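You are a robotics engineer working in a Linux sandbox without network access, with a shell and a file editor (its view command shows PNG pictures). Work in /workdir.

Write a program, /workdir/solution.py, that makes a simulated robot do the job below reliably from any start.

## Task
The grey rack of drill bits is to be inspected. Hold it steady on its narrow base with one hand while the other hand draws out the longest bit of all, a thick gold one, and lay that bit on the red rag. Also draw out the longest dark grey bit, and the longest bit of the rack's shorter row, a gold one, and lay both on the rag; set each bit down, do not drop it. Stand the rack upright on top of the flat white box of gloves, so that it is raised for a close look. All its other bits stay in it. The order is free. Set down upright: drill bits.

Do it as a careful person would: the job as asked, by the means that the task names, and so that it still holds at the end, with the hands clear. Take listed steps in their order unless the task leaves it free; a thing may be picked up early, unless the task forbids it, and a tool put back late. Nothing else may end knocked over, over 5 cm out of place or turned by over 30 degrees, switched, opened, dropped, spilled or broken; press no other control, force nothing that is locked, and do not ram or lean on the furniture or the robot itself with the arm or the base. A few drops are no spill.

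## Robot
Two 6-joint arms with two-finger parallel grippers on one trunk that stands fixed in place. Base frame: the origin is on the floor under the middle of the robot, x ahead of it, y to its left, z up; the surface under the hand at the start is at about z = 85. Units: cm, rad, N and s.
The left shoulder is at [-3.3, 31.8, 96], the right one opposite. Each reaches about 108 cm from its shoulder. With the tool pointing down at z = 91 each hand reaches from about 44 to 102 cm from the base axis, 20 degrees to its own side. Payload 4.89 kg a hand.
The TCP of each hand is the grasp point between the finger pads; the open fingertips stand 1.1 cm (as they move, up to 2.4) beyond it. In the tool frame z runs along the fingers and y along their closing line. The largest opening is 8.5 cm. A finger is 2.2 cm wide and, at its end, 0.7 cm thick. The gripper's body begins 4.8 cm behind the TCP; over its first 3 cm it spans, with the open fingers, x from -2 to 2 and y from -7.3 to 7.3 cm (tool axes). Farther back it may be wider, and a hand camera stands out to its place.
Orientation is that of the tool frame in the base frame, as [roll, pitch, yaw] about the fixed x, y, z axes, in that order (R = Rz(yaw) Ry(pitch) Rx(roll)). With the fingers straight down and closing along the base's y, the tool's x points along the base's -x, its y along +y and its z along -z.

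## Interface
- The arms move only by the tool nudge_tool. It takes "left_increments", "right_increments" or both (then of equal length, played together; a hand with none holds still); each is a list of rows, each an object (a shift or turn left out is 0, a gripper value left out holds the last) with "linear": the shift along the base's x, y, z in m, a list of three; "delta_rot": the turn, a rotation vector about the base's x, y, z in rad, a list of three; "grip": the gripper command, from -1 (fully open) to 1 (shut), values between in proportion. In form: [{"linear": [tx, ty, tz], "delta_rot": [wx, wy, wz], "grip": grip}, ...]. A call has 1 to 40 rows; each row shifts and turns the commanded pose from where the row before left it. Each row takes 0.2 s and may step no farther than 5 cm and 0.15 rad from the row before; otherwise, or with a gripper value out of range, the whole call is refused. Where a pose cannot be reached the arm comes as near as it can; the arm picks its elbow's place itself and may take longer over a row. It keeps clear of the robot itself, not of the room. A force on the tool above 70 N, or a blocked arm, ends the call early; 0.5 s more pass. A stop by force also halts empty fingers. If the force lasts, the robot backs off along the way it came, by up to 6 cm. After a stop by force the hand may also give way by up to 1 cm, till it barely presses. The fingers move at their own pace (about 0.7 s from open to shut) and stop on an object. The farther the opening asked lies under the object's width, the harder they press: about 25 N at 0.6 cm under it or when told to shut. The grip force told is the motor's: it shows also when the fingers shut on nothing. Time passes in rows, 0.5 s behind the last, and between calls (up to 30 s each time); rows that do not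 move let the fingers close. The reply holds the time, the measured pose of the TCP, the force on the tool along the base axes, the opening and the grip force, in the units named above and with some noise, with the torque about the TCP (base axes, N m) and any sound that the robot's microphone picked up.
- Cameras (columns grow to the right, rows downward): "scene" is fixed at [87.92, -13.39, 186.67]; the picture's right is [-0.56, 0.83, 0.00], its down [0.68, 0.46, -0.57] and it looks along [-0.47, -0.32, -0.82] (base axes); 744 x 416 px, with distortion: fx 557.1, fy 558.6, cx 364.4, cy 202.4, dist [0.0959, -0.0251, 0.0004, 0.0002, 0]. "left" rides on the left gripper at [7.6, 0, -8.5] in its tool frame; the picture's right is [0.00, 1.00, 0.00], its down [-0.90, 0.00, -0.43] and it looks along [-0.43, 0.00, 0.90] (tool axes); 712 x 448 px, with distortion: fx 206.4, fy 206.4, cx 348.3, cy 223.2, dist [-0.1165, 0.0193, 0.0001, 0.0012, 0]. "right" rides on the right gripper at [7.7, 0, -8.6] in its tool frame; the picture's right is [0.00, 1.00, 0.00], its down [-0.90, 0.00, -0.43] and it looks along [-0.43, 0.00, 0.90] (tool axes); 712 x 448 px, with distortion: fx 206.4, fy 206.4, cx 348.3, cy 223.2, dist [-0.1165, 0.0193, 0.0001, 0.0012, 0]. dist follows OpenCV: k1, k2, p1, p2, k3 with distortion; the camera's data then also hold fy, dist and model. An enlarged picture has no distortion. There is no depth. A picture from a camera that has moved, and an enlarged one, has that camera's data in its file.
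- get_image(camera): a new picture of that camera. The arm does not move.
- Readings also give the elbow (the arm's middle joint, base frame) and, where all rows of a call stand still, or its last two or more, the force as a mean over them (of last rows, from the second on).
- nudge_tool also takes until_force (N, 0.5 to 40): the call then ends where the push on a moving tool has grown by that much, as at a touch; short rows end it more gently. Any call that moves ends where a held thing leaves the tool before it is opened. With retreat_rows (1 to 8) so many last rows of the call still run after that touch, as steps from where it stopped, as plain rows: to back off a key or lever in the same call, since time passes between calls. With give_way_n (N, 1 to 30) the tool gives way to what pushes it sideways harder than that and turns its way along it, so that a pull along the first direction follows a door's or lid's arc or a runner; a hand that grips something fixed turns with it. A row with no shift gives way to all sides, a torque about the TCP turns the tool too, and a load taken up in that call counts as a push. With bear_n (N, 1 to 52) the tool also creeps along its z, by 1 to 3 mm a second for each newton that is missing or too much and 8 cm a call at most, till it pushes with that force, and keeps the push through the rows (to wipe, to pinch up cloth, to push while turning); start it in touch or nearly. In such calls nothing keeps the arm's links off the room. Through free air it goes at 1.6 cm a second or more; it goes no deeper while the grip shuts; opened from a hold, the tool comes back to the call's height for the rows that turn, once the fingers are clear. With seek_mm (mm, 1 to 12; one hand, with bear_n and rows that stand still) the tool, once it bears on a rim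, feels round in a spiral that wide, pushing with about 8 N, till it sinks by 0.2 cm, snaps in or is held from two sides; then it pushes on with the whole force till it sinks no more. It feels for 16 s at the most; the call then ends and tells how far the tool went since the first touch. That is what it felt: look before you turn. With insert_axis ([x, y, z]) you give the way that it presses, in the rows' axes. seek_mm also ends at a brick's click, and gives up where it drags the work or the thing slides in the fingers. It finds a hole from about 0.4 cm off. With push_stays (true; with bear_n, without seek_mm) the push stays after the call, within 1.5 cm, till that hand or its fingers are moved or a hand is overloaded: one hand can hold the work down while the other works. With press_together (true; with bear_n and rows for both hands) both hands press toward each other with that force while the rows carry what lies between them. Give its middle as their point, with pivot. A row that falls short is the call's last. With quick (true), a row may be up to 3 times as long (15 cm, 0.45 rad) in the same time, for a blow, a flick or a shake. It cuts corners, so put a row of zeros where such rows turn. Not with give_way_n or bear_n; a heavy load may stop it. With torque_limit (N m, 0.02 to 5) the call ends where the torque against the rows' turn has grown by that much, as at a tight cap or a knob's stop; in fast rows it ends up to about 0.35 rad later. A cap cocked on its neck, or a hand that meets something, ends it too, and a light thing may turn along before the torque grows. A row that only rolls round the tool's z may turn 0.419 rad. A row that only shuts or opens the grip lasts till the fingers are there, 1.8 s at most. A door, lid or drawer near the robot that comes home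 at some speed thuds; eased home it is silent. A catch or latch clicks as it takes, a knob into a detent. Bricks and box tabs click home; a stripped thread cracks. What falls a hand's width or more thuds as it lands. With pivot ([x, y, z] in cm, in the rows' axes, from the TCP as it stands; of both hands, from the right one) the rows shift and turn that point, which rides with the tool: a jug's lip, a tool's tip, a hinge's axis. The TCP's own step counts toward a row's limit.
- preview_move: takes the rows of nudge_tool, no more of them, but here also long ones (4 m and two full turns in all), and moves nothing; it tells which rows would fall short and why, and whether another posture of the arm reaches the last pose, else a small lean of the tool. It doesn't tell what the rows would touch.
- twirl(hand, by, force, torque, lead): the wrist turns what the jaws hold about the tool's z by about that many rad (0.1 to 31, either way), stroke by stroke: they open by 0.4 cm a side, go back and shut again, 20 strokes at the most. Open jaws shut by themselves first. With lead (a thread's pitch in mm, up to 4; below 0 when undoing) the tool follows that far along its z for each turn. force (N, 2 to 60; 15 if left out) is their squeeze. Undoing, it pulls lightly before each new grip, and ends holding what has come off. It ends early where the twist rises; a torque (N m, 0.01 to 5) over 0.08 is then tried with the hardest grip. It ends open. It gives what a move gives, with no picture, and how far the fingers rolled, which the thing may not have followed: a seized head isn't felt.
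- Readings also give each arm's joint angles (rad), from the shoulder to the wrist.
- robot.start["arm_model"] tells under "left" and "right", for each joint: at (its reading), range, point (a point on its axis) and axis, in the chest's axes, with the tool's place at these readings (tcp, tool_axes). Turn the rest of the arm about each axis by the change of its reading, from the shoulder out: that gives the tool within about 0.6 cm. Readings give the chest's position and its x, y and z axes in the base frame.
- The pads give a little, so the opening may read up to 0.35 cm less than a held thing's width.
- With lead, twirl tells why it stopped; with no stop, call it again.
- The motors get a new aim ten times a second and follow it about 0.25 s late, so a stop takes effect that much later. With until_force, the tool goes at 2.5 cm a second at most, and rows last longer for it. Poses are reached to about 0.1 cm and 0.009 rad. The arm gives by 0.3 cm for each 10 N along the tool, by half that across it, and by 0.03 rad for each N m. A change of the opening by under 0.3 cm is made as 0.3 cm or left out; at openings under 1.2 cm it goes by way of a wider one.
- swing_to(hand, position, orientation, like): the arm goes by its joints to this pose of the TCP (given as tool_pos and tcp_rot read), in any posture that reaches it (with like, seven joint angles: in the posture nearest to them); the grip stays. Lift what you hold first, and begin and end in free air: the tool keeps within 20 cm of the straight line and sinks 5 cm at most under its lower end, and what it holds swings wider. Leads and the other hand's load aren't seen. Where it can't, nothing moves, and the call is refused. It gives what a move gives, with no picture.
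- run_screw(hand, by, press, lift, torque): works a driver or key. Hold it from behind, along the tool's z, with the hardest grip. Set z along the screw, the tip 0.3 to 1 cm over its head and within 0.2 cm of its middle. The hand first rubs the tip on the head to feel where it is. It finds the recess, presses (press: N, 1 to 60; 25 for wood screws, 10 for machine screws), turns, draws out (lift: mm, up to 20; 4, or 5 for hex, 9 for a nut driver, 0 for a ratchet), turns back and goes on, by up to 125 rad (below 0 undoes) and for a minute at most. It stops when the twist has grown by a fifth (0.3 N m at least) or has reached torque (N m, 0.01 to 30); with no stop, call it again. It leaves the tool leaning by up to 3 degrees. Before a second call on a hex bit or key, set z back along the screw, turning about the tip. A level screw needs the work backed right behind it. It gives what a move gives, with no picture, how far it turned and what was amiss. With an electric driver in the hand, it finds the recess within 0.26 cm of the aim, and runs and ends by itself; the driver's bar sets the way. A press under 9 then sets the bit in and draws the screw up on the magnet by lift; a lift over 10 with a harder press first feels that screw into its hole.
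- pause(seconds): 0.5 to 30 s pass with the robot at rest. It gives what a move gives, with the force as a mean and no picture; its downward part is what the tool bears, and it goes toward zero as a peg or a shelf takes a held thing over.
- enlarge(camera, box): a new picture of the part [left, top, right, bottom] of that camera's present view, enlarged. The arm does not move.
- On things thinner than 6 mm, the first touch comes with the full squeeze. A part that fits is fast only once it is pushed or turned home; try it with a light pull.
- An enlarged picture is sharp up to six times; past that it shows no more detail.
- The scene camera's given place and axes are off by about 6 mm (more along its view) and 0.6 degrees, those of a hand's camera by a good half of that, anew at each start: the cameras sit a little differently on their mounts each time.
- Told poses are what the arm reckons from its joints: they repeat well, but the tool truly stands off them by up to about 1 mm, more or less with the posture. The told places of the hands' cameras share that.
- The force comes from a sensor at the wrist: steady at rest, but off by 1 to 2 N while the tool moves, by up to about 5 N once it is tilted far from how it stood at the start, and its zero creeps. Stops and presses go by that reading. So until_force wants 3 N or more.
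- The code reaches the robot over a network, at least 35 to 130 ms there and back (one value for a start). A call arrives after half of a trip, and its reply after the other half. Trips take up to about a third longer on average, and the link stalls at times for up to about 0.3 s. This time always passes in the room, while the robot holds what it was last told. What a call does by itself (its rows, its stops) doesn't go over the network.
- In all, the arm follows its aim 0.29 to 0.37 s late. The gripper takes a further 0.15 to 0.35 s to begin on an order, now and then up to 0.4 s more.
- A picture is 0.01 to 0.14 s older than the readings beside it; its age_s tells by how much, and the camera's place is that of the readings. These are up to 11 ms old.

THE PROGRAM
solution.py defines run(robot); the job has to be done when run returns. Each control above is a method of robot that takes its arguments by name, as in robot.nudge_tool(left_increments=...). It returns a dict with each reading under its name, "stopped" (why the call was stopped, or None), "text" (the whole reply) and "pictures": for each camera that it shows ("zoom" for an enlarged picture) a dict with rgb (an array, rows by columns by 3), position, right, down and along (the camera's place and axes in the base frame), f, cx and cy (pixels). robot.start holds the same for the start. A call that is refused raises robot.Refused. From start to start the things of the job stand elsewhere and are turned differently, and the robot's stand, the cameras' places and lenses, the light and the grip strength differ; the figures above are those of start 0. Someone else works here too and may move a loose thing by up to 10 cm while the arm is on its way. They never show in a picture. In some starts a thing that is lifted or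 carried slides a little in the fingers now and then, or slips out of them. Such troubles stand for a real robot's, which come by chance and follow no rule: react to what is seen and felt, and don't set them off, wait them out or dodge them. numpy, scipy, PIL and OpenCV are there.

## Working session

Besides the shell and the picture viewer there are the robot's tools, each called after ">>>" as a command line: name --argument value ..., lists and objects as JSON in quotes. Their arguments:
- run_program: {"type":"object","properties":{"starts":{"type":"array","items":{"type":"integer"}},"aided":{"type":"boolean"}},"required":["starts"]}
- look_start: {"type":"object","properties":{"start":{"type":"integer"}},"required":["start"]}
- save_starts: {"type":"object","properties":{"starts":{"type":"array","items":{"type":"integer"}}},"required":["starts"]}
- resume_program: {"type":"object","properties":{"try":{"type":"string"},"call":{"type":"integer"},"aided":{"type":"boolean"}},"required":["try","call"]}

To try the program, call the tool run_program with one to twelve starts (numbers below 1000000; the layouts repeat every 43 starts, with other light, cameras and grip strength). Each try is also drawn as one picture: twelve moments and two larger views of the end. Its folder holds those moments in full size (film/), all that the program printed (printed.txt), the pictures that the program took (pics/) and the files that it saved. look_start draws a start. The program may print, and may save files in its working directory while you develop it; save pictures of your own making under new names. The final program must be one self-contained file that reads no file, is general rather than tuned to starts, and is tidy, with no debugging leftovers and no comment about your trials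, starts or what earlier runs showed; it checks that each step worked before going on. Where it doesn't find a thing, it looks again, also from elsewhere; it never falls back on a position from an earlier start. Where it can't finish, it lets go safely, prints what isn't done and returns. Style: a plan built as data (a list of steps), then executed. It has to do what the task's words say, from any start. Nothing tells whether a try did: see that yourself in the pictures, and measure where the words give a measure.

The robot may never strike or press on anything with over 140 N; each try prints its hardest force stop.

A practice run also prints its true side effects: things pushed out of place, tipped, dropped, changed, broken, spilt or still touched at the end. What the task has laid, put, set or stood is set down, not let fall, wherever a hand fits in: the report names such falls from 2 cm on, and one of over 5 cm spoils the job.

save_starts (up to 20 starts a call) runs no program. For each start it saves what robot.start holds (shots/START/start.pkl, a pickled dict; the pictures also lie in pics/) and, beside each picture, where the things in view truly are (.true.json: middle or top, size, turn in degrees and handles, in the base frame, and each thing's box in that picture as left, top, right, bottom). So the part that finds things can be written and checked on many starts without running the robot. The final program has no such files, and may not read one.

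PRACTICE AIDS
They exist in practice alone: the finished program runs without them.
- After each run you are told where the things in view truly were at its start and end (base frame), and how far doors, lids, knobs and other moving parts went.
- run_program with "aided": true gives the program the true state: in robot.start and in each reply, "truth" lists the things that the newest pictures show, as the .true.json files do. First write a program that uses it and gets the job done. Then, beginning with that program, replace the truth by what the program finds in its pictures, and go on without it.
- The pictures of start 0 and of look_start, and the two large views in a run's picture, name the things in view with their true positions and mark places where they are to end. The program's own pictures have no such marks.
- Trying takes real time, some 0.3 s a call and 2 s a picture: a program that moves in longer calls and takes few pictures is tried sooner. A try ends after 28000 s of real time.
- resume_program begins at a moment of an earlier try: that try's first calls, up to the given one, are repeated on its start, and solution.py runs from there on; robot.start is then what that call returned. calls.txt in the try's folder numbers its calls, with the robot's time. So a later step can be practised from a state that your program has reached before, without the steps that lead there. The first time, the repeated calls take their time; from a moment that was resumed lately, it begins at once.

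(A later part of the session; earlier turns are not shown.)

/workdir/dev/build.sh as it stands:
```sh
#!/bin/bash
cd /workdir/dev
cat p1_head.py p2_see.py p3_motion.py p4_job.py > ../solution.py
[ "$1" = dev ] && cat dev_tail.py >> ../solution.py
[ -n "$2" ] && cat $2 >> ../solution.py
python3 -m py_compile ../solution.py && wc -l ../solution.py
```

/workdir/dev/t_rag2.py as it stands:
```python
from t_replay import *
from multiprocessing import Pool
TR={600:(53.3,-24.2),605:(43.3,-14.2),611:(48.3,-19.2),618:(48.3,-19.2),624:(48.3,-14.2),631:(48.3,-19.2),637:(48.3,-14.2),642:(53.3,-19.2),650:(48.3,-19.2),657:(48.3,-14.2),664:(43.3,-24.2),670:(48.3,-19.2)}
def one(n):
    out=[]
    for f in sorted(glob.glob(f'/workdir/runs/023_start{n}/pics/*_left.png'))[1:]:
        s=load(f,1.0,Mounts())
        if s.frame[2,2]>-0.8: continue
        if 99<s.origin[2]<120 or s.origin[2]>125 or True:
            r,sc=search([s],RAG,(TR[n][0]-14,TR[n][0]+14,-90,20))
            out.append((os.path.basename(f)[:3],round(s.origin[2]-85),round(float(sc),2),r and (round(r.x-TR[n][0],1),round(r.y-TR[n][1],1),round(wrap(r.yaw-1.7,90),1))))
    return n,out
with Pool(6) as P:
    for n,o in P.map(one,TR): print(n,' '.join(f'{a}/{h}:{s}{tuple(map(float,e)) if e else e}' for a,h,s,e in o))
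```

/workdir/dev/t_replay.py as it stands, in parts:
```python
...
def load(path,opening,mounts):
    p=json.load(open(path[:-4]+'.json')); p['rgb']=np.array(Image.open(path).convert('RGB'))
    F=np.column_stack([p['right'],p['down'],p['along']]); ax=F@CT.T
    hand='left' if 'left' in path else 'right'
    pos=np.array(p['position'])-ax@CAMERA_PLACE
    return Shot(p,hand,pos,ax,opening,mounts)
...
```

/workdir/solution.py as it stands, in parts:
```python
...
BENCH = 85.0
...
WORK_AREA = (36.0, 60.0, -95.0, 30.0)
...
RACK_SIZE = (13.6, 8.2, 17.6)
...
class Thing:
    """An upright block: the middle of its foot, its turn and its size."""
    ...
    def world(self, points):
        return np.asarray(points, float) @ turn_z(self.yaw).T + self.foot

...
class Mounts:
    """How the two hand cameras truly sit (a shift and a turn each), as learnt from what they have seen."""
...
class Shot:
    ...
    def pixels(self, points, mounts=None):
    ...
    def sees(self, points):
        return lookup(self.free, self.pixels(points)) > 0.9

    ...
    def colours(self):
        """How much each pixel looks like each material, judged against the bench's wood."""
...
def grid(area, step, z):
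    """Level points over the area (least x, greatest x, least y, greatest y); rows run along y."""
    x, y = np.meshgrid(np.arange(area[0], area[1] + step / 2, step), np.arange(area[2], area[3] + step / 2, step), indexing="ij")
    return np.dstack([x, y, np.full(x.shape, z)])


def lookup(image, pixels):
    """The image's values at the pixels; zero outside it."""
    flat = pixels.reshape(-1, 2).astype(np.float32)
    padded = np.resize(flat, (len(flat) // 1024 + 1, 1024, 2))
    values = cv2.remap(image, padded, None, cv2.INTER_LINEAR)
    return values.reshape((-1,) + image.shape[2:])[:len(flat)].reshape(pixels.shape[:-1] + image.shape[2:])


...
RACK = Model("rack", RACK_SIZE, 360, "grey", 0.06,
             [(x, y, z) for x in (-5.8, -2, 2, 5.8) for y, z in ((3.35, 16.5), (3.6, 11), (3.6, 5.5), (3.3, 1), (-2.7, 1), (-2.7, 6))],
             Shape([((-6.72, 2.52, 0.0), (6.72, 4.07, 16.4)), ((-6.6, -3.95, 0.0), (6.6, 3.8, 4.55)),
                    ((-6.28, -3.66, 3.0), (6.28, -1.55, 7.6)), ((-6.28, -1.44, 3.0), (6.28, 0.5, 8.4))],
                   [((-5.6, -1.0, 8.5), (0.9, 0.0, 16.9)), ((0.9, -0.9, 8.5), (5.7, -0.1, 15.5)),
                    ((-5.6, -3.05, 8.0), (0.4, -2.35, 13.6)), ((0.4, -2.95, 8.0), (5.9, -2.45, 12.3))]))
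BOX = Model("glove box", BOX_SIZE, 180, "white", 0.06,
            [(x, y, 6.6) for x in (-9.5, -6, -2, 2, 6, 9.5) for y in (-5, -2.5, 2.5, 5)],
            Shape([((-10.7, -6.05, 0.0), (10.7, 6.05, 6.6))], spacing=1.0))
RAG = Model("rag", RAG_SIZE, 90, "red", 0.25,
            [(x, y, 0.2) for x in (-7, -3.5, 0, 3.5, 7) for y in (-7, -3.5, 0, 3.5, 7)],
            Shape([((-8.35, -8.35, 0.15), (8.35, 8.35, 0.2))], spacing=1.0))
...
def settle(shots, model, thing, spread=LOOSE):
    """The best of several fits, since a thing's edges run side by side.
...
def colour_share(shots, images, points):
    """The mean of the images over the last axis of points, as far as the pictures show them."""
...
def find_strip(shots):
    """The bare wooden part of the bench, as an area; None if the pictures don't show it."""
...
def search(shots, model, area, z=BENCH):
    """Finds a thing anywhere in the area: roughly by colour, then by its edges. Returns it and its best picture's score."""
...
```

```bash
cat /tmp/bash_jobs.1000/4cd95706f800/stdout /tmp/bash_jobs.1000/4cd95706f800/stderr; cd /workdir/dev; export OMP_NUM_THREADS=1 OPENBLAS_NUM_THREADS=1; timeout 500 python3 t_rag2.py | tr ' ' '\n' | grep ':' | python3 -c "
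import sys,re,numpy as np
R=np.array([[float(x) for x in re.findall(r'-?\d+\.\d+',l)] for l in sys.stdin]); print(len(R),'score min',R[:,0].min(),'worst shift',np.sort(np.hypot(R[:,1],R[:,2]))[-4:],'worst turn',np.sort(abs(R[:,3]))[-3:])"
```

```text
1237 ../solution.py
noise
1.951440062395349
2.001934861744186
1.9540376022790698
1.82010377
1.8896125310697673
mover
3.740925581953488
4.050851338744186
2.2332334800697677
8 FAIL bring the rack within reach of both hands there is no room to work on the rack | rack 53 -45 -24 glove box 39 -63 33 rag 44 -26 -7 None
2.8569753512093023Traceback (most recent call last):
  File "<string>", line 3, in <module>
    R=np.array([[float(x) for x in re.findall(r'-?\d+\.\d+',l)] for l in sys.stdin]); print(len(R),'score min',R[:,0].min(),'worst shift',np.sort(np.hypot(R[:,1],R[:,2]))[-4:],'worst turn',np.sort(abs(R[:,3]))[-3:])
                                                                                                                                                                  ~^^^^^
IndexError: index 2 is out of bounds for axis 1 with size 2
```

```bash
cd /workdir/dev; export OMP_NUM_THREADS=1 OPENBLAS_NUM_THREADS=1; timeout 500 python3 t_rag2.py | python3 -c "
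import sys,re,numpy as np
R=np.array(re.findall(r':([\d.]+)\((\S+), (\S+), (\S+)\)',sys.stdin.read()),float); print(len(R),'score min',R[:,0].min(),'worst shift',np.sort(np.hypot(R[:,1],R[:,2]))[-4:],'worst turn',np.sort(abs(R[:,3]))[-3:])"; ./build.sh; md5sum ../solution.py
```

```text
99 score min 0.7 worst shift [0.60827625 0.70710678 0.72801099 0.82462113] worst turn [1.7 2.3 2.7]
1237 ../solution.py
5ff424516c75926071d4e67f49958ca6  ../solution.py
```

>>> run_program --starts '[874,1304,1347,1298,1325,1295,1315,1290,1292,1300,1313,1316]'

```text
start 874: the program ran to its end; ended at 277 s after 111 calls; force stops 0; side effects: none; picture: runs/025_start874/film.png
truly, at the start (base frame, cm): drill index middle [45.7, -39.9, 93.2], turned 103.0 degrees; 10 mm drill bit middle [47.3, -44.8, 95.7], turned -173.0 degrees; shop rag middle [48.3, -19.2, 85.1], its own corners [[39.4, -11.0, 85.1], [40.0, -27.7, 85.2], [56.7, -27.2, 85.1], [56.1, -10.5, 85.2]], 100% lying open; 9.5 mm drill bit middle [47.0, -43.4, 95.5], turned -136.0 degrees; 6.8 mm drill bit middle [49.5, -44.4, 93.6], turned 103.0 degrees; box of nitrile gloves middle [49.2, -63.9, 88.3], turned 90.0 degrees; 9 mm drill bit middle [46.7, -42.0, 95.3], turned -99.0 degrees; 6.4 mm drill bit middle [49.0, -42.3, 93.5], turned 177.0 degrees; 8.7 mm drill bit middle [46.4, -40.7, 95.1], turned -62.0 degrees; 6 mm drill bit middle [48.8, -41.2, 93.3], turned -146.0 degrees; 8.5 mm drill bit middle [46.1, -39.4, 95.1], turned -25.0 degrees; 5.8 mm drill bit middle [48.5, -40.2, 93.2], turned -109.0 degrees; 8 mm drill bit middle [45.8, -38.2, 94.8], turned 12.0 degrees; 5.5 mm drill bit middle [48.3, -39.2, 93.1], turned -72.0 degrees; 5.2 mm drill bit middle [48.1, -38.3, 92.9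], turned -35.0 degrees; 7.5 mm drill bit middle [45.5, -37.0, 94.6], turned 49.0 degrees
truly, at the end (base frame, cm): drill index middle [49.2, -63.9, 99.8], turned -90.0 degrees; 10 mm drill bit middle [47.5, -19.5, 85.6], turned 136.0 degrees; shop rag middle [48.3, -19.2, 85.1], its own corners [[39.4, -11.0, 85.1], [40.0, -27.7, 85.2], [56.7, -27.2, 85.1], [56.1, -10.5, 85.2]], 100% lying open; 9.5 mm drill bit middle [49.8, -21.8, 85.5], turned 137.0 degrees; 6.8 mm drill bit middle [45.2, -17.3, 85.4], turned -44.0 degrees; box of nitrile gloves middle [49.2, -63.9, 88.3], turned 90.0 degrees; 9 mm drill bit middle [48.7, -61.7, 101.8], turned 68.0 degrees; 8.7 mm drill bit middle [48.7, -63.1, 101.7], turned 105.0 degrees; 8.5 mm drill bit middle [48.8, -64.4, 101.6], turned 142.0 degrees; 6.4 mm drill bit middle [46.5, -60.9, 100.0], turned -16.0 degrees; 6 mm drill bit middle [46.5, -62.0, 99.8], turned 21.0 degrees; 8 mm drill bit middle [48.8, -65.6, 101.4], turned 179.0 degrees; 5.8 mm drill bit middle [46.5, -63.1, 99.8], turned 58.0 degrees; 7.5 mm drill bit middle [48.8, -66.9, 101.2], turned -144.0 degrees; 5.5 mm drill bit middle [46.6, -64.1, 99.6], turned 95.0 degrees; 5.2 mm drill bit middle [46.6, -65.1, 99.5], turned 132.0 degrees
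Done.

start 1304: the program ran to its end; ended at 283 s after 111 calls; force stops 0; side effects: none; picture: runs/025_start1304/film.png
truly, at the start (base frame, cm): drill index middle [45.7, -39.9, 93.2], turned 103.0 degrees; 10 mm drill bit middle [47.3, -44.7, 95.7], turned -173.0 degrees; shop rag middle [48.3, -19.2, 85.1], its own corners [[39.4, -11.0, 85.1], [40.0, -27.7, 85.2], [56.7, -27.2, 85.1], [56.1, -10.5, 85.2]], 100% lying open; 9.5 mm drill bit middle [47.0, -43.3, 95.5], turned -136.0 degrees; 6.8 mm drill bit middle [49.5, -44.4, 93.6], turned 103.0 degrees; box of nitrile gloves middle [49.2, -63.9, 88.3], turned 90.0 degrees; 9 mm drill bit middle [46.7, -42.0, 95.3], turned -99.0 degrees; 8.7 mm drill bit middle [46.4, -40.7, 95.1], turned -62.0 degrees; 6.4 mm drill bit middle [49.0, -42.3, 93.5], turned 177.0 degrees; 8.5 mm drill bit middle [46.1, -39.4, 95.1], turned -25.0 degrees; 6 mm drill bit middle [48.8, -41.2, 93.3], turned -146.0 degrees; 7 mm drill bit middle [45.0, -34.6, 94.4], turned 123.0 degrees; 5.8 mm drill bit middle [48.5, -40.2, 93.2], turned -109.0 degrees; 8 mm drill bit middle [45.8, -38.1, 94.8], turned 12.0 degrees; 7.2 mm drill bit middle [45.3, -35.8, 94.5], turned 86.0 degrees; 4 mm drill bit middle [47.1, -33.8, 92.4], turned 150.0 degrees
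truly, at the end (base frame, cm): drill index middle [49.3, -63.8, 99.8], turned -90.0 degrees; 10 mm drill bit middle [48.5, -19.8, 85.6], turned 138.0 degrees; shop rag middle [48.3, -19.2, 85.1], its own corners [[39.4, -11.0, 85.1], [40.0, -27.7, 85.2], [56.7, -27.2, 85.1], [56.1, -10.5, 85.2]], 100% lying open; 9.5 mm drill bit middle [50.7, -21.8, 85.5], turned 136.0 degrees; 6.8 mm drill bit middle [46.2, -17.4, 85.4], turned -44.0 degrees; box of nitrile gloves middle [49.2, -63.9, 88.3], turned 90.0 degrees; 9 mm drill bit middle [48.8, -61.6, 101.8], turned 68.0 degrees; 8.7 mm drill bit middle [48.8, -63.0, 101.7], turned 105.0 degrees; 8.5 mm drill bit middle [48.8, -64.3, 101.6], turned 142.0 degrees; 6.4 mm drill bit middle [46.6, -60.8, 100.0], turned -16.0 degrees; 6 mm drill bit middle [46.6, -61.9, 99.8], turned 21.0 degrees; 8 mm drill bit middle [48.8, -65.5, 101.4], turned 179.0 degrees; 5.8 mm drill bit middle [46.6, -63.0, 99.8], turned 58.0 degrees; 7.5 mm drill bit middle [48.8, -66.8, 101.2], turned -144.0 degrees; 5.5 mm drill bit middle [46.6, -64.0, 99.6], turned 95.0 degrees; 5.2 mm drill bit middle [46.6, -65.0, 99.5], turned 132.0 degrees
Done.

start 1347: the program ran to its end; ended at 285 s after 111 calls; force stops 0; side effects: none; picture: runs/025_start1347/film.png
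truly, at the start (base frame, cm): drill index middle [45.7, -39.9, 93.2], turned 103.0 degrees; 10 mm drill bit middle [47.3, -44.7, 95.7], turned -173.0 degrees; shop rag middle [48.3, -19.2, 85.1], its own corners [[39.4, -11.0, 85.1], [40.0, -27.7, 85.2], [56.7, -27.2, 85.1], [56.1, -10.5, 85.2]], 100% lying open; 9.5 mm drill bit middle [47.0, -43.3, 95.5], turned -136.0 degrees; 6.8 mm drill bit middle [49.5, -44.4, 93.6], turned 103.0 degrees; box of nitrile gloves middle [49.2, -63.9, 88.3], turned 90.0 degrees; 9 mm drill bit middle [46.7, -42.0, 95.3], turned -99.0 degrees; 8.7 mm drill bit middle [46.4, -40.7, 95.1], turned -62.0 degrees; 8.5 mm drill bit middle [46.1, -39.4, 95.1], turned -25.0 degrees; 6.4 mm drill bit middle [49.0, -42.3, 93.5], turned 177.0 degrees; 8 mm drill bit middle [45.8, -38.1, 94.8], turned 12.0 degrees; 6 mm drill bit middle [48.8, -41.2, 93.3], turned -146.0 degrees; 5.8 mm drill bit middle [48.5, -40.2, 93.2], turned -109.0 degrees; 7.5 mm drill bit middle [45.5, -36.9, 94.6], turned 49.0 degrees; 5.5 mm drill bit middle [48.3, -39.2, 93.1], turned -72.0 degrees; 7.2 mm drill bit middle [45.3, -35.8, 94.5], turned 86.0 degrees
truly, at the end (base frame, cm): drill index middle [49.6, -64.0, 99.8], turned -90.0 degrees; 10 mm drill bit middle [48.4, -19.6, 85.6], turned 137.0 degrees; shop rag middle [48.3, -19.2, 85.1], its own corners [[39.4, -11.0, 85.1], [40.0, -27.7, 85.2], [56.7, -27.2, 85.1], [56.1, -10.5, 85.2]], 100% lying open; 9.5 mm drill bit middle [50.7, -21.9, 85.5], turned 137.0 degrees; 6.8 mm drill bit middle [46.0, -17.3, 85.4], turned -45.0 degrees; box of nitrile gloves middle [49.2, -63.9, 88.3], turned 90.0 degrees; 9 mm drill bit middle [49.1, -61.8, 101.8], turned 68.0 degrees; 8.7 mm drill bit middle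 [49.1, -63.1, 101.7], turned 105.0 degrees; 8.5 mm drill bit middle [49.1, -64.5, 101.6], turned 142.0 degrees; 6.4 mm drill bit middle [46.9, -61.0, 100.0], turned -16.0 degrees; 6 mm drill bit middle [46.9, -62.1, 99.8], turned 21.0 degrees; 8 mm drill bit middle [49.1, -65.7, 101.4], turned 179.0 degrees; 5.8 mm drill bit middle [46.9, -63.1, 99.7], turned 58.0 degrees; 7.5 mm drill bit middle [49.1, -67.0, 101.2], turned -144.0 degrees; 5.5 mm drill bit middle [46.9, -64.1, 99.6], turned 95.0 degrees; 5.2 mm drill bit middle [46.9, -65.1, 99.5], turned 132.0 degrees
Done.

start 1298: the program ran to its end; ended at 267 s after 112 calls; force stops 0; side effects: none; picture: runs/025_start1298/film.png
truly, at the start (base frame, cm): drill index middle [53.2, -44.6, 93.2], turned -24.0 degrees; 10 mm drill bit middle [48.4, -43.1, 95.7], turned 60.0 degrees; shop rag middle [43.3, -19.2, 85.1], its own corners [[34.4, -11.0, 85.1], [35.0, -27.7, 85.2], [51.7, -27.2, 85.1], [51.1, -10.5, 85.2]], 100% lying open; 9.5 mm drill bit middle [49.7, -43.6, 95.5], turned 97.0 degrees; 6.8 mm drill bit middle [47.3, -45.0, 93.6], turned -24.0 degrees; box of nitrile gloves middle [38.9, -63.4, 88.3], turned 33.0 degrees; 6.4 mm drill bit middle [49.4, -45.9, 93.5], turned 50.0 degrees; 9 mm drill bit middle [50.9, -44.2, 95.3], turned 134.0 degrees; 6 mm drill bit middle [50.3, -46.3, 93.3], turned 87.0 degrees; 8.7 mm drill bit middle [52.2, -44.7, 95.1], turned 171.0 degrees; 5.8 mm drill bit middle [51.3, -46.7, 93.2], turned 124.0 degrees; 8.5 mm drill bit middle [53.4, -45.3, 95.1], turned -152.0 degrees; 5.5 mm drill bit middle [52.2, -47.1, 93.1], turned 161.0 degrees; 8 mm drill bit middle [54.6, -45.8, 94.8], turned -115.0 degrees; 5.2 mm drill bit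 middle [53.1, -47.5, 92.9], turned -162.0 degrees; 5 mm drill bit middle [54.0, -47.9, 92.8], turned -125.0 degrees
truly, at the end (base frame, cm): drill index middle [39.0, -63.3, 99.8], turned -147.0 degrees; 10 mm drill bit middle [43.4, -19.8, 85.6], turned 137.0 degrees; shop rag middle [43.3, -19.2, 85.1], its own corners [[34.4, -11.0, 85.1], [35.0, -27.7, 85.2], [51.7, -27.2, 85.1], [51.1, -10.5, 85.2]], 100% lying open; 9.5 mm drill bit middle [45.8, -22.1, 85.5], turned 136.0 degrees; 6.8 mm drill bit middle [41.2, -17.7, 85.4], turned 136.0 degrees; box of nitrile gloves middle [38.9, -63.4, 88.3], turned 33.0 degrees; 9 mm drill bit middle [40.6, -61.7, 101.8], turned 11.0 degrees; 8.7 mm drill bit middle [39.5, -62.5, 101.7], turned 48.0 degrees; 8.5 mm drill bit middle [38.4, -63.2, 101.6], turned 85.0 degrees; 6.4 mm drill bit middle [40.1, -59.5, 100.0], turned -73.0 degrees; 6 mm drill bit middle [39.2, -60.1, 99.8], turned -36.0 degrees; 8 mm drill bit middle [37.3, -63.9, 101.4], turned 122.0 degrees; 5.8 mm drill bit middle [38.3, -60.6, 99.7], turned 1.0 degrees; 7.5 mm drill bit middle [36.3, -64.5, 101.2], turned 159.0 degrees; 5.5 mm drill bit middle [37.4, -61.2, 99.6], turned 38.0 degrees; 5.2 mm drill bit middle [36.6, -61.7, 99.5], turned 75.0 degrees
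Done.

start 1325: the program ran to its end; ended at 187 s after 67 calls; force stops 0; side effects: none; picture: runs/025_start1325/film.png
truly, at the start (base frame, cm): drill index middle [42.6, -33.5, 93.2], turned 166.0 degrees; 10 mm drill bit middle [47.6, -34.2, 95.7], turned -110.0 degrees; shop rag middle [48.3, -14.2, 85.1], its own corners [[39.4, -6.0, 85.1], [40.0, -22.7, 85.2], [56.7, -22.2, 85.1], [56.1, -5.5, 85.2]], 100% lying open; 9.5 mm drill bit middle [46.2, -33.9, 95.5], turned -73.0 degrees; 6.8 mm drill bit middle [48.2, -32.1, 93.6], turned 166.0 degrees; box of nitrile gloves middle [46.2, -81.1, 88.3], turned -107.0 degrees; 8 mm drill bit middle [41.0, -32.6, 94.8], turned 75.0 degrees; 8.5 mm drill bit middle [42.2, -32.9, 95.1], turned 38.0 degrees; 7.5 mm drill bit middle [39.8, -32.3, 94.6], turned 112.0 degrees; 7.2 mm drill bit middle [38.6, -32.0, 94.5], turned 149.0 degrees; 7 mm drill bit middle [37.5, -31.7, 94.4], turned -174.0 degrees; 8.7 mm drill bit middle [43.5, -33.2, 95.1], turned 1.0 degrees; 9 mm drill bit middle [44.8, -33.5, 95.3], turned -36.0 degrees; 4.8 mm drill bit middle [40.3, -30.2, 92.8], turned 102.0 degrees; 5 mm drill bit middle [41.2, -30.4, 92.8], turned 65.0 degrees; 4.5 mm drill bit middle [39.4, -29.9, 92.6], turned 139.0 degrees
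truly, at the end (base frame, cm): drill index middle [42.6, -33.5, 93.2], turned 166.0 degrees; 10 mm drill bit middle [47.6, -34.2, 95.7], turned -110.0 degrees; shop rag middle [48.3, -14.2, 85.1], its own corners [[39.4, -6.0, 85.1], [40.0, -22.7, 85.2], [56.7, -22.2, 85.1], [56.1, -5.5, 85.2]], 100% lying open; 9.5 mm drill bit middle [46.2, -33.9, 95.5], turned -73.0 degrees; 6.8 mm drill bit middle [48.2, -32.1, 93.6], turned 166.0 degrees; box of nitrile gloves middle [46.2, -81.1, 88.3], turned -107.0 degrees; 9 mm drill bit middle [44.8, -33.5, 95.3], turned -36.0 degrees; 8.7 mm drill bit middle [43.5, -33.2, 95.1], turned 1.0 degrees; 8.5 mm drill bit middle [42.2, -32.9, 95.1], turned 38.0 degrees; 8 mm drill bit middle [41.0, -32.6, 94.8], turned 75.0 degrees; 7.5 mm drill bit middle [39.8, -32.3, 94.6], turned 112.0 degrees; 7.2 mm drill bit middle [38.6, -32.0, 94.5], turned 149.0 degrees; 7 mm drill bit middle [37.5, -31.7, 94.4], turned -174.0 degrees; 6.4 mm drill bit middle [46.1, -31.6, 93.5], turned -120.0 degrees; 6 mm drill bit middle [45.1, -31.3, 93.3], turned -83.0 degrees; 5.8 mm drill bit middle [44.0, -31.1, 93.2], turned -46.0 degrees
Trouble with 'find the rack, the glove box and the rag': the rack is not to be seen
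Trouble with 'find the rack, the glove box and the rag': the rack is not to be seen
Trouble with 'find the rack, the glove box and the rag': the rack is not to be seen
Trouble with 'find the rack, the glove box and the rag': the rack is not to be seen
Trouble with 'find the rack, the glove box and the rag': the rack is not to be seen
Not done: find the rack, the glove box and the rag; bring the rack within reach of both hands; hold the rack by its base; lay the longest bit on the rag; lay the longest dark grey bit on the rag; lay the longest bit of the short row on the rag; stand the rack on the glove box; see that the bits still lie on the rag

start 1295: the program ran to its end; ended at 273 s after 114 calls; force stops 0; side effects: none; picture: runs/025_start1295/film.png
truly, at the start (base frame, cm): drill index middle [46.6, -44.7, 93.2], turned 60.0 degrees; 10 mm drill bit middle [44.5, -49.3, 95.7], turned 144.0 degrees; shop rag middle [48.3, -19.2, 85.1], its own corners [[39.4, -11.0, 85.1], [40.0, -27.7, 85.2], [56.7, -27.2, 85.1], [56.1, -10.5, 85.2]], 100% lying open; 9.5 mm drill bit middle [45.2, -48.1, 95.5], turned -179.0 degrees; 6.8 mm drill bit middle [46.3, -50.6, 93.6], turned 60.0 degrees; box of nitrile gloves middle [48.7, -62.6, 88.3], turned 167.0 degrees; 9 mm drill bit middle [45.9, -46.9, 95.3], turned -142.0 degrees; 8.7 mm drill bit middle [46.6, -45.7, 95.1], turned -105.0 degrees; 6.4 mm drill bit middle [47.4, -48.6, 93.5], turned 134.0 degrees; 8.5 mm drill bit middle [47.3, -44.6, 95.1], turned -68.0 degrees; 6 mm drill bit middle [48.0, -47.7, 93.3], turned 171.0 degrees; 5.8 mm drill bit middle [48.5, -46.8, 93.2], turned -152.0 degrees; 8 mm drill bit middle [47.9, -43.5, 94.8], turned -31.0 degrees; 5.5 mm drill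 bit middle [49.0, -46.0, 93.1], turned -115.0 degrees; 7.5 mm drill bit middle [48.6, -42.4, 94.6], turned 6.0 degrees; 5.2 mm drill bit middle [49.5, -45.1, 92.9], turned -78.0 degrees
truly, at the end (base frame, cm): drill index middle [48.8, -62.4, 99.8], turned -13.0 degrees; 10 mm drill bit middle [48.2, -19.4, 85.6], turned 138.0 degrees; shop rag middle [48.3, -19.2, 85.1], its own corners [[39.4, -11.0, 85.1], [40.0, -27.7, 85.2], [56.7, -27.2, 85.1], [56.1, -10.5, 85.2]], 100% lying open; 9.5 mm drill bit middle [50.5, -21.4, 85.5], turned 137.0 degrees; 6.8 mm drill bit middle [46.0, -16.8, 85.4], turned -44.0 degrees; box of nitrile gloves middle [48.7, -62.6, 88.3], turned 167.0 degrees; 9 mm drill bit middle [46.5, -62.4, 101.8], turned 145.0 degrees; 8.7 mm drill bit middle [47.8, -62.7, 101.7], turned -178.0 degrees; 8.5 mm drill bit middle [49.1, -63.0, 101.6], turned -141.0 degrees; 8 mm drill bit middle [50.4, -63.3, 101.4], turned -104.0 degrees; 7.5 mm drill bit middle [51.6, -63.6, 101.2], turned -67.0 degrees; 6.4 mm drill bit middle [45.3, -64.4, 100.0], turned 61.0 degrees; 7.2 mm drill bit middle [52.7, -63.8, 101.0], turned -30.0 degrees; 6 mm drill bit middle [46.3, -64.6, 99.8], turned 98.0 degrees; 5.8 mm drill bit middle [47.3, -64.8, 99.7], turned 135.0 degrees; 7 mm drill bit middle [53.9, -64.1, 101.0], turned 7.0 degrees
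Done.

start 1315: the program ran to its end; ended at 273 s after 114 calls; force stops 0; side effects: none; picture: runs/025_start1315/film.png
truly, at the start (base frame, cm): drill index middle [54.0, -38.1, 93.2], turned -70.0 degrees; 10 mm drill bit middle [51.8, -33.5, 95.7], turned 14.0 degrees; shop rag middle [48.3, -19.2, 85.1], its own corners [[39.4, -11.0, 85.1], [40.0, -27.7, 85.2], [56.7, -27.2, 85.1], [56.1, -10.5, 85.2]], 100% lying open; 9.5 mm drill bit middle [52.3, -34.8, 95.5], turned 51.0 degrees; 6.8 mm drill bit middle [49.7, -34.1, 93.6], turned -70.0 degrees; box of nitrile gloves middle [45.2, -64.4, 88.3], turned 53.0 degrees; 7 mm drill bit middle [55.3, -43.2, 94.4], turned -50.0 degrees; 7.2 mm drill bit middle [54.9, -42.1, 94.5], turned -87.0 degrees; 7.5 mm drill bit middle [54.5, -41.0, 94.6], turned -124.0 degrees; 8 mm drill bit middle [54.1, -39.8, 94.8], turned -161.0 degrees; 4.2 mm drill bit middle [53.1, -43.5, 92.5], turned -60.0 degrees; 4.5 mm drill bit middle [52.8, -42.7, 92.6], turned -97.0 degrees; 8.5 mm drill bit middle [53.7, -38.6, 95.1], turned 162.0 degrees; 4.8 mm drill bit middle [52.5, -41.8, 92.8], turned -134.0 degrees; 5 mm drill bit middle [52.1, -40.9, 92.8], turned -171.0 degrees; 8.7 mm drill bit middle [53.2, -37.4, 95.1], turned 125.0 degrees
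truly, at the end (base frame, cm): drill index middle [45.3, -64.2, 99.8], turned -127.0 degrees; 10 mm drill bit middle [48.0, -19.3, 85.6], turned 137.0 degrees; shop rag middle [48.3, -19.2, 85.1], its own corners [[39.4, -11.0, 85.1], [40.0, -27.7, 85.2], [56.7, -27.2, 85.1], [56.1, -10.5, 85.2]], 100% lying open; 9.5 mm drill bit middle [50.4, -21.5, 85.5], turned 137.0 degrees; 6.8 mm drill bit middle [45.6, -16.9, 85.4], turned -43.0 degrees; box of nitrile gloves middle [45.2, -64.4, 88.3], turned 53.0 degrees; 9 mm drill bit middle [46.2, -62.1, 101.8], turned 31.0 degrees; 8.7 mm drill bit middle [45.4, -63.2, 101.7], turned 68.0 degrees; 8.5 mm drill bit middle [44.6, -64.3, 101.6], turned 105.0 degrees; 6.4 mm drill bit middle [45.0, -60.2, 100.0], turned -53.0 degrees; 8 mm drill bit middle [43.8, -65.3, 101.4], turned 142.0 degrees; 6 mm drill bit middle [44.3, -61.0, 99.8], turned -16.0 degrees; 5.8 mm drill bit middle [43.7, -61.9, 99.7], turned 20.0 degrees; 7.5 mm drill bit middle [43.1, -66.2, 101.2], turned 179.0 degrees; 5.5 mm drill bit middle [43.1, -62.7, 99.6], turned 57.0 degrees; 5.2 mm drill bit middle [42.5, -63.4, 99.5], turned 95.0 degrees
Done.

start 1290: the program ran to its end; ended at 269 s after 111 calls; force stops 0; side effects: none; picture: runs/025_start1290/film.png
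truly, at the start (base frame, cm): drill index middle [44.9, -43.7, 93.2], turned 17.0 degrees; 10 mm drill bit middle [40.3, -45.7, 95.7], turned 101.0 degrees; shop rag middle [48.3, -19.2, 85.1], its own corners [[39.4, -11.0, 85.1], [40.0, -27.7, 85.2], [56.7, -27.2, 85.1], [56.1, -10.5, 85.2]], 100% lying open; 9.5 mm drill bit middle [41.6, -45.2, 95.5], turned 138.0 degrees; 6.8 mm drill bit middle [40.8, -47.8, 93.6], turned 17.0 degrees; box of nitrile gloves middle [53.7, -92.2, 88.3], turned 77.0 degrees; 9 mm drill bit middle [43.0, -44.8, 95.3], turned 175.0 degrees; 6.4 mm drill bit middle [42.9, -47.2, 93.5], turned 91.0 degrees; 8.7 mm drill bit middle [44.3, -44.4, 95.1], turned -148.0 degrees; 6 mm drill bit middle [43.9, -46.9, 93.3], turned 128.0 degrees; 8.5 mm drill bit middle [45.5, -44.1, 95.1], turned -111.0 degrees; 5.8 mm drill bit middle [44.9, -46.5, 93.2], turned 165.0 degrees; 5.5 mm drill bit middle [45.9, -46.3, 93.1], turned -158.0 degrees; 8 mm drill bit middle [46.7, -43.7, 94.8], turned -74.0 degrees; 5.2 mm drill bit middle [46.8, -46.0, 92.9], turned -121.0 degrees; 7.5 mm drill bit middle [47.9, -43.3, 94.6], turned -37.0 degrees
truly, at the end (base frame, cm): drill index middle [53.8, -92.2, 99.8], turned -103.0 degrees; 10 mm drill bit middle [48.2, -19.8, 85.6], turned 137.0 degrees; shop rag middle [48.3, -19.2, 85.1], its own corners [[39.4, -11.0, 85.1], [40.0, -27.7, 85.2], [56.7, -27.2, 85.1], [56.1, -10.5, 85.2]], 100% lying open; 9.5 mm drill bit middle [50.5, -21.9, 85.5], turned 137.0 degrees; 6.8 mm drill bit middle [45.8, -17.5, 85.4], turned -44.0 degrees; box of nitrile gloves middle [53.7, -92.2, 88.3], turned 77.0 degrees; 6.4 mm drill bit middle [51.9, -88.7, 100.0], turned -29.0 degrees; 9 mm drill bit middle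 [53.9, -89.9, 101.8], turned 55.0 degrees; 6 mm drill bit middle [51.7, -89.7, 99.8], turned 8.0 degrees; cover screw middle [63.7, -61.3, 85.4], turned 3.0 degrees; 8.7 mm drill bit middle [53.6, -91.2, 101.7], turned 92.0 degrees; 5.8 mm drill bit middle [51.4, -90.7, 99.7], turned 45.0 degrees; cover screw middle [64.9, -61.2, 85.4], turned 3.0 degrees; insulating tape middle [67.0, 38.0, 85.9], turned -90.0 degrees; cover screw middle [66.1, -61.2, 85.4], turned 3.0 degrees; 8.5 mm drill bit middle [53.3, -92.5, 101.6], turned 129.0 degrees
truly, parts that move: receiver switch slides from 0 (shut) to 10 (open) mm: 0 at the start, 0 to 0 on the way, 0 at the end; tester button slides from 0 (shut) to 3 (open) mm: -0 at the start, -0 to -0 on the way, -0 at the end; servo arm turns from -50 (shut) to 50 (open) degrees: -0 at the start, -0 to -0 on the way, -0 at the end
Done.

start 1292: the program ran to its end; ended at 265 s after 114 calls; force stops 0; side effects: none; picture: runs/025_start1292/film.png
truly, at the start (base frame, cm): drill index middle [58.3, -35.0, 93.2], turned -96.0 degrees; 10 mm drill bit middle [58.3, -30.0, 95.7], turned -12.0 degrees; shop rag middle [53.3, -14.2, 85.1], its own corners [[44.4, -6.0, 85.1], [45.0, -22.7, 85.2], [61.7, -22.2, 85.1], [61.1, -5.5, 85.2]], 100% lying open; 9.5 mm drill bit middle [58.2, -31.4, 95.5], turned 25.0 degrees; 6.8 mm drill bit middle [56.1, -29.6, 93.6], turned -96.0 degrees; box of nitrile gloves middle [51.3, -82.1, 88.3], turned 115.0 degrees; 7 mm drill bit middle [57.3, -40.3, 94.4], turned -76.0 degrees; 7.2 mm drill bit middle [57.4, -39.1, 94.5], turned -113.0 degrees; 4 mm drill bit middle [55.0, -40.4, 92.4], turned -49.0 degrees; 4.2 mm drill bit middle [55.1, -39.6,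 92.5], turned -86.0 degrees; 7.5 mm drill bit middle [57.5, -37.9, 94.6], turned -150.0 degrees; 4.5 mm drill bit middle [55.2, -38.7, 92.6], turned -123.0 degrees; 8 mm drill bit middle [57.6, -36.7, 94.8], turned 173.0 degrees; 4.8 mm drill bit middle [55.3, -37.8, 92.8], turned -160.0 degrees; 5 mm drill bit middle [55.4, -36.8, 92.8], turned 163.0 degrees; 8.5 mm drill bit middle [57.8, -35.4, 95.1], turned 136.0 degrees
truly, at the end (base frame, cm): drill index middle [51.3, -82.1, 99.8], turned -65.0 degrees; 10 mm drill bit middle [53.4, -14.9, 85.6], turned 140.0 degrees; shop rag middle [53.3, -14.2, 85.1], its own corners [[44.4, -6.0, 85.1], [45.0, -22.7, 85.2], [61.7, -22.2, 85.1], [61.1, -5.5, 85.2]], 100% lying open; 9.5 mm drill bit middle [55.9, -16.9, 85.5], turned 139.0 degrees; 6.8 mm drill bit middle [50.9, -12.6, 85.4], turned -42.0 degrees; box of nitrile gloves middle [51.3, -82.1, 88.3], turned 115.0 degrees; 9 mm drill bit middle [49.9, -80.2, 101.8], turned 93.0 degrees; 8.7 mm drill bit middle [50.5, -81.5, 101.7], turned 130.0 degrees; 6.4 mm drill bit middle [47.6, -80.5, 100.0], turned 9.0 degrees; 6 mm drill bit middle [48.1, -81.5, 99.8], turned 46.0 degrees; 8.5 mm drill bit middle [51.1, -82.7, 101.6], turned 167.0 degrees; 5.8 mm drill bit middle [48.5, -82.4, 99.7], turned 83.0 degrees; 8 mm drill bit middle [51.6, -83.8, 101.4], turned -156.0 degrees
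truly, parts that move: tester button slides from 0 (shut) to 3 (open) mm: -0 at the start, -0 to -0 on the way, -0 at the end; servo arm turns from -50 (shut) to 50 (open) degrees: -0 at the start, -0 to -0 on the way, -0 at the end
Trouble with 'lay the longest bit on the rag': the left hand fell short of its aim
Done.

start 1300: the program ran to its end; ended at 262 s after 111 calls; force stops 0; side effects: none; picture: runs/025_start1300/film.png
truly, at the start (base frame, cm): drill index middle [45.7, -38.2, 93.2], turned 158.0 degrees; 10 mm drill bit middle [50.6, -39.6, 95.7], turned -118.0 degrees; shop rag middle [48.3, -14.2, 85.1], its own corners [[39.4, -6.0, 85.1], [40.0, -22.7, 85.2], [56.7, -22.2, 85.1], [56.1, -5.5, 85.2]], 100% lying open; 9.5 mm drill bit middle [49.2, -39.1, 95.5], turned -81.0 degrees; 6.8 mm drill bit middle [51.5, -37.6, 93.6], turned 158.0 degrees; box of nitrile gloves middle [43.5, -65.1, 88.3], turned 154.0 degrees; 7 mm drill bit middle [41.0, -35.8, 94.4], turned 178.0 degrees; 7.2 mm drill bit middle [42.0, -36.2, 94.5], turned 141.0 degrees; 7.5 mm drill bit middle [43.2, -36.6, 94.6], turned 104.0 degrees; 8 mm drill bit middle [44.3, -37.1, 94.8], turned 67.0 degrees; 8.5 mm drill bit middle [45.5, -37.6, 95.1], turned 30.0 degrees; 8.7 mm drill bit middle [46.7, -38.1, 95.1], turned -7.0 degrees; 9 mm drill bit middle [48.0, -38.6, 95.3], turned -44.0 degrees; 4.2 mm drill bit middle [42.2, -33.9, 92.5], turned 168.0 degrees; 4.5 mm drill bit middle [43.1, -34.2, 92.6], turned 131.0 degrees; 4.8 mm drill bit middle [43.9, -34.6, 92.8], turned 94.0 degrees
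truly, at the end (base frame, cm): drill index middle [43.5, -65.3, 99.8], turned -26.0 degrees; 10 mm drill bit middle [48.3, -14.5, 85.6], turned 137.0 degrees; shop rag middle [48.3, -14.2, 85.1], its own corners [[39.4, -6.0, 85.1], [40.0, -22.7, 85.2], [56.7, -22.2, 85.1], [56.1, -5.5, 85.2]], 100% lying open; 9.5 mm drill bit middle [50.6, -16.7, 85.5], turned 136.0 degrees; 6.8 mm drill bit middle [46.2, -12.3, 85.4], turned 135.0 degrees; box of nitrile gloves middle [43.5, -65.1, 88.3], turned 154.0 degrees; 9 mm drill bit middle [41.3, -64.7, 101.8], turned 132.0 degrees; 8.7 mm drill bit middle [42.5, -65.3, 101.7], turned 169.0 degrees; 8.5 mm drill bit middle [43.7, -65.9, 101.6], turned -154.0 degrees; 8 mm drill bit middle [44.8, -66.4, 101.4], turned -117.0 degrees; 7.5 mm drill bit middle [45.9, -67.0, 101.2], turned -80.0 degrees; 7.2 mm drill bit middle [47.0, -67.5, 101.0], turned -44.0 degrees; 7 mm drill bit middle [48.1, -68.1, 101.0], turned -6.0 degrees; 6.4 mm drill bit middle [39.6, -66.3, 100.0], turned 48.0 degrees; 6 mm drill bit middle [40.6, -66.8, 99.8], turned 85.0 degrees; 5.8 mm drill bit middle [41.5, -67.3, 99.7], turned 122.0 degrees
Done.

start 1313: the program ran to its end; ended at 219 s after 92 calls; force stops 0; side effects: none; picture: runs/025_start1313/film.png
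truly, at the start (base frame, cm): drill index middle [49.3, -55.8, 93.2], turned -80.0 degrees; 10 mm drill bit middle [47.9, -50.9, 95.7], turned 4.0 degrees; shop rag middle [48.3, -24.2, 85.1], its own corners [[39.4, -16.0, 85.1], [40.0, -32.7, 85.2], [56.7, -32.2, 85.1], [56.1, -15.5, 85.2]], 100% lying open; 9.5 mm drill bit middle [48.2, -52.3, 95.5], turned 41.0 degrees; 6.8 mm drill bit middle [45.7, -51.1, 93.6], turned -80.0 degrees; box of nitrile gloves middle [41.3, -93.5, 88.3], turned -81.0 degrees; 9 mm drill bit middle [48.4, -53.7, 95.3], turned 78.0 degrees; 6.4 mm drill bit middle [46.1, -53.3, 93.5], turned -6.0 degrees; 8.7 mm drill bit middle [48.6, -55.0, 95.1], turned 115.0 degrees; 6 mm drill bit middle [46.3, -54.4, 93.3], turned 31.0 degrees; 8.5 mm drill bit middle [48.9, -56.3, 95.1], turned 152.0 degrees; 5.8 mm drill bit middle [46.5, -55.4, 93.2], turned 68.0 degrees; 5.5 mm drill bit middle [46.6, -56.4, 93.1], turned 105.0 degrees; 8 mm drill bit middle [49.1, -57.6, 94.8], turned -171.0 degrees; 5.2 mm drill bit middle [46.8, -57.3, 92.9], turned 142.0 degrees; 7.5 mm drill bit middle [49.3, -58.8, 94.6], turned -134.0 degrees
truly, at the end (base frame, cm): drill index middle [41.1, -93.7, 99.8], turned -81.0 degrees; 10 mm drill bit middle [48.4, -24.6, 85.6], turned 138.0 degrees; shop rag middle [48.3, -24.2, 85.1], its own corners [[39.4, -16.0, 85.1], [40.0, -32.7, 85.2], [56.8, -32.2, 85.1], [56.1, -15.5, 85.2]], 100% lying open; 9.5 mm drill bit middle [50.6, -26.8, 85.5], turned 136.0 degrees; 6.8 mm drill bit middle [45.9, -22.4, 85.4], turned -43.0 degrees; box of nitrile gloves middle [41.3, -93.5, 88.3], turned -81.0 degrees; 9 mm drill bit middle [40.3, -91.5, 101.9], turned 77.0 degrees; insulating tape middle [67.0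, 33.0, 85.9], turned -90.0 degrees; 6.4 mm drill bit middle [38.0, -91.1, 100.1], turned -7.0 degrees; 8.7 mm drill bit middle [40.5, -92.9, 101.7], turned 114.0 degrees; cover screw middle [63.7, -66.3, 85.4], turned 3.0 degrees; 6 mm drill bit middle [38.1, -92.2, 99.9], turned 30.0 degrees; cover screw middle [64.9, -66.2, 85.4], turned 3.0 degrees
truly, parts that move: receiver switch slides from 0 (shut) to 10 (open) mm: 0 at the start, 0 to 0 on the way, 0 at the end
Done.

start 1316: the program ran to its end; ended at 259 s after 111 calls; force stops 0; side effects: none; picture: runs/025_start1316/film.png
truly, at the start (base frame, cm): drill index middle [47.6, -51.4, 93.2], turned -147.0 degrees; 10 mm drill bit middle [51.6, -48.2, 95.7], turned -63.0 degrees; shop rag middle [53.3, -19.2, 85.1], its own corners [[44.4, -11.0, 85.1], [45.0, -27.7, 85.2], [61.7, -27.2, 85.1], [61.1, -10.5, 85.2]], 100% lying open; 9.5 mm drill bit middle [50.3, -49.0, 95.5], turned -26.0 degrees; 6.8 mm drill bit middle [50.5, -46.3, 93.6], turned -147.0 degrees; box of nitrile gloves middle [57.5, -86.6, 88.3], turned -120.0 degrees; 9 mm drill bit middle [49.2, -49.8, 95.3], turned 11.0 degrees; 8.7 mm drill bit middle [48.1, -50.5, 95.1], turned 48.0 degrees; 8.5 mm drill bit middle [46.9, -51.2, 95.1], turned 85.0 degrees; 8 mm drill bit middle [45.9, -51.9, 94.8], turned 122.0 degrees; 7.5 mm drill bit middle [44.8, -52.6, 94.6], turned 159.0 degrees; 7.2 mm drill bit middle [43.8, -53.2, 94.5], turned -164.0 degrees; 7 mm drill bit middle [42.9, -53.9, 94.4], turned -127.0 degrees; 6.4 mm drill bit middle [48.6, -47.5, 93.5], turned -73.0 degrees; 6 mm drill bit middle [47.7, -48.1, 93.3], turned -36.0 degrees; 5.8 mm drill bit middle [46.9, -48.6, 93.2],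 turned 1.0 degrees
truly, at the end (base frame, cm): drill index middle [57.3, -86.4, 99.8], turned -120.0 degrees; 10 mm drill bit middle [53.2, -19.2, 85.6], turned 137.0 degrees; shop rag middle [53.3, -19.2, 85.1], its own corners [[44.4, -11.0, 85.1], [45.0, -27.7, 85.2], [61.7, -27.2, 85.1], [61.1, -10.5, 85.2]], 100% lying open; 9.5 mm drill bit middle [55.4, -21.5, 85.5], turned 136.0 degrees; 6.8 mm drill bit middle [50.8, -17.0, 85.4], turned -44.0 degrees; box of nitrile gloves middle [57.5, -86.6, 88.3], turned -120.0 degrees; 6.4 mm drill bit middle [56.5, -82.5, 100.1], turned -46.0 degrees; 6 mm drill bit middle [55.9, -83.4, 99.9], turned -9.0 degrees; 9 mm drill bit middle [58.0, -84.2, 101.9], turned 38.0 degrees; 5.8 mm drill bit middle [55.4, -84.3, 99.8], turned 28.0 degrees; 8.7 mm drill bit middle [57.3, -85.4, 101.7], turned 75.0 degrees; 5.5 mm drill bit middle [54.9, -85.1, 99.7], turned 65.0 degrees; 8.5 mm drill bit middle [56.6, -86.5, 101.7], turned 112.0 degrees; 5.2 mm drill bit middle [54.4, -86.0, 99.5], turned 102.0 degrees; 8 mm drill bit middle [56.0, -87.6, 101.4], turned 149.0 degrees; 5 mm drill bit middle [53.9, -86.8, 99.4], turned 139.0 degrees
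truly, parts that move: receiver switch slides from 0 (shut) to 10 (open) mm: 0 at the start, 0 to 0 on the way, 0 at the end; tester button slides from 0 (shut) to 3 (open) mm: -0 at the start, -0 to -0 on the way, -0 at the end; servo arm turns from -50 (shut) to 50 (open) degrees: -0 at the start, -0 to -0 on the way, -0 at the end
Done.
```

```bash
cd /workdir/dev && cp ../solution.py keep/solution_025.py && cat > _h.py <<'E'
from t_replay import *
import cv2
d='/workdir/runs/025_start1325/pics/'
fs=[f for f in sorted(glob.glob(d+'*.png')) if not os.path.basename(f).startswith('000')][:6]; print([os.path.basename(f) for f in fs])
P=lambda t:t and np.array([t.x,t.y,t.yaw])
T=Thing(42.6,-33.5,85,166,RACK_SIZE); rows=[]
for k in range(3):
    m=Mounts(); sh=[load(f,8.5,m) for f in fs[2*k:2*k+2]]
    if k==0: st=find_strip(sh); print(st)
    ar=st+np.array([2,-2,2,-2])
    print([(P(t),round(float(s),2)) for t,s in [search(sh,M,ar) for M in (RAG,BOX,RACK)]])
    f=settle(sh,RACK,T); own=[s.colours() for s in sh]
    print('  from truth',P(f.thing),f.support,'grey share',[round(float(colour_share([s],[o['grey']],f.thing.world(RACK.skin))),2) for s,o in zip(sh,own)])
    for s,o in zip(sh,own):
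        ground=grid(WORK_AREA,1.0,BENCH).reshape(-1,3); tones=lookup(s.tone,s.pixels(ground[s.sees(ground)]))
        brown=tones[(tones[:,0]-tones[:,1]>0.25)&(tones[:,1]<-0.08)&(tones[:,0]<0.42)]
        print('   wood',np.median(brown,0),len(brown),len(tones),'all',np.median(tones,0),'rack',np.median(lookup(s.tone,s.pixels(T.world(RACK.skin))),0))
        if k==0: rows.append(np.hstack([(255*(s.picture['rgb']/255.)**.7).astype(np.uint8),(255*np.dstack([o['red'],o['wood'],o['grey']])).astype(np.uint8)])[:300])
Image.fromarray(np.vstack(rows)).save('/tmp/a.png')
E
python3 _h.py; sed -n 28,50p ../runs/025_start1292/calls.txt | tr '\n' ';'
```

```text
['003_left.png', '004_right.png', '008_right.png', '009_left.png', '013_left.png', '014_right.png']
(np.float64(22.0), np.float64(63.5), np.float64(-114.5), np.float64(25.0))
[(array([ 48.42, -14.  ,   1.24]), 0.96), (array([ 46.24, -80.87,  73.83]), 0.98), (array([ 31.77, -85.24, -13.12]), 0.28)]
  from truth [ 42.76 -33.02 166.85] [0.84 0.87] grey share [0.56, 1.0]
   wood [ 0.25 -0.33  3.55] 2260 3006 all [ 0.25 -0.32  3.61] rack [ 0.11 -0.25  3.44]
   wood [ 0.25 -0.35  3.56] 2328 3112 all [ 0.25 -0.34  3.63] rack [ 0.05 -0.19  3.96]
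[(array([ 48.43, -14.11,   1.44]), 1.0), (array([ 46.29, -80.78,  73.66]), 0.98), (array([ 28.77,   2.35, 244.06]), 0.35)]
  from truth [ 42.74 -33.23 166.36] [0.77 0.87] grey share [1.0, 0.73]
   wood [ 0.25 -0.35  3.47] 2083 2769 all [ 0.25 -0.34  3.54] rack [ 0.06 -0.2   3.57]
   wood [ 0.24 -0.32  3.65] 2276 3142 all [ 0.24 -0.31  3.72] rack [ 0.07 -0.17  3.8 ]
[(array([ 48.45, -13.87,   1.34]), 0.94), (array([ 46.29, -80.97,  73.48]), 0.85), (array([ 29.83, -82.95,  -0.29]), 0.3)]
  from truth [ 42.71 -32.98 166.18] [0.9  0.87] grey share [0.57, 0.87]
   wood [ 0.24 -0.31  3.77] 2048 2587 all [ 0.24 -0.3   3.82] rack [ 0.1  -0.25  3.72]
   wood [ 0.25 -0.35  3.61] 2376 3150 all [ 0.25 -0.34  3.66] rack [ 0.08 -0.19  4.06]
28 65.1 s nudge_tool;29 69.0 s nudge_tool;30 71.0 s nudge_tool;31 75.7 s nudge_tool;32 75.8 s get_image;33 78.7 s nudge_tool;34 82.4 s nudge_tool;35 83.5 s nudge_tool;36 83.5 s get_image;37 87.3 s nudge_tool;38 90.2 s nudge_tool;39 91.5 s nudge_tool;40 94.8 s nudge_tool;41 96.9 s nudge_tool;42 98.8 s nudge_tool;43 102.5 s nudge_tool;44 103.7 s pause;45 106.4 s nudge_tool;46 106.5 s get_image;47 110.4 s nudge_tool;48 110.5 s get_image;49 115.1 s nudge_tool;50 116.2 s nudge_tool;
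```

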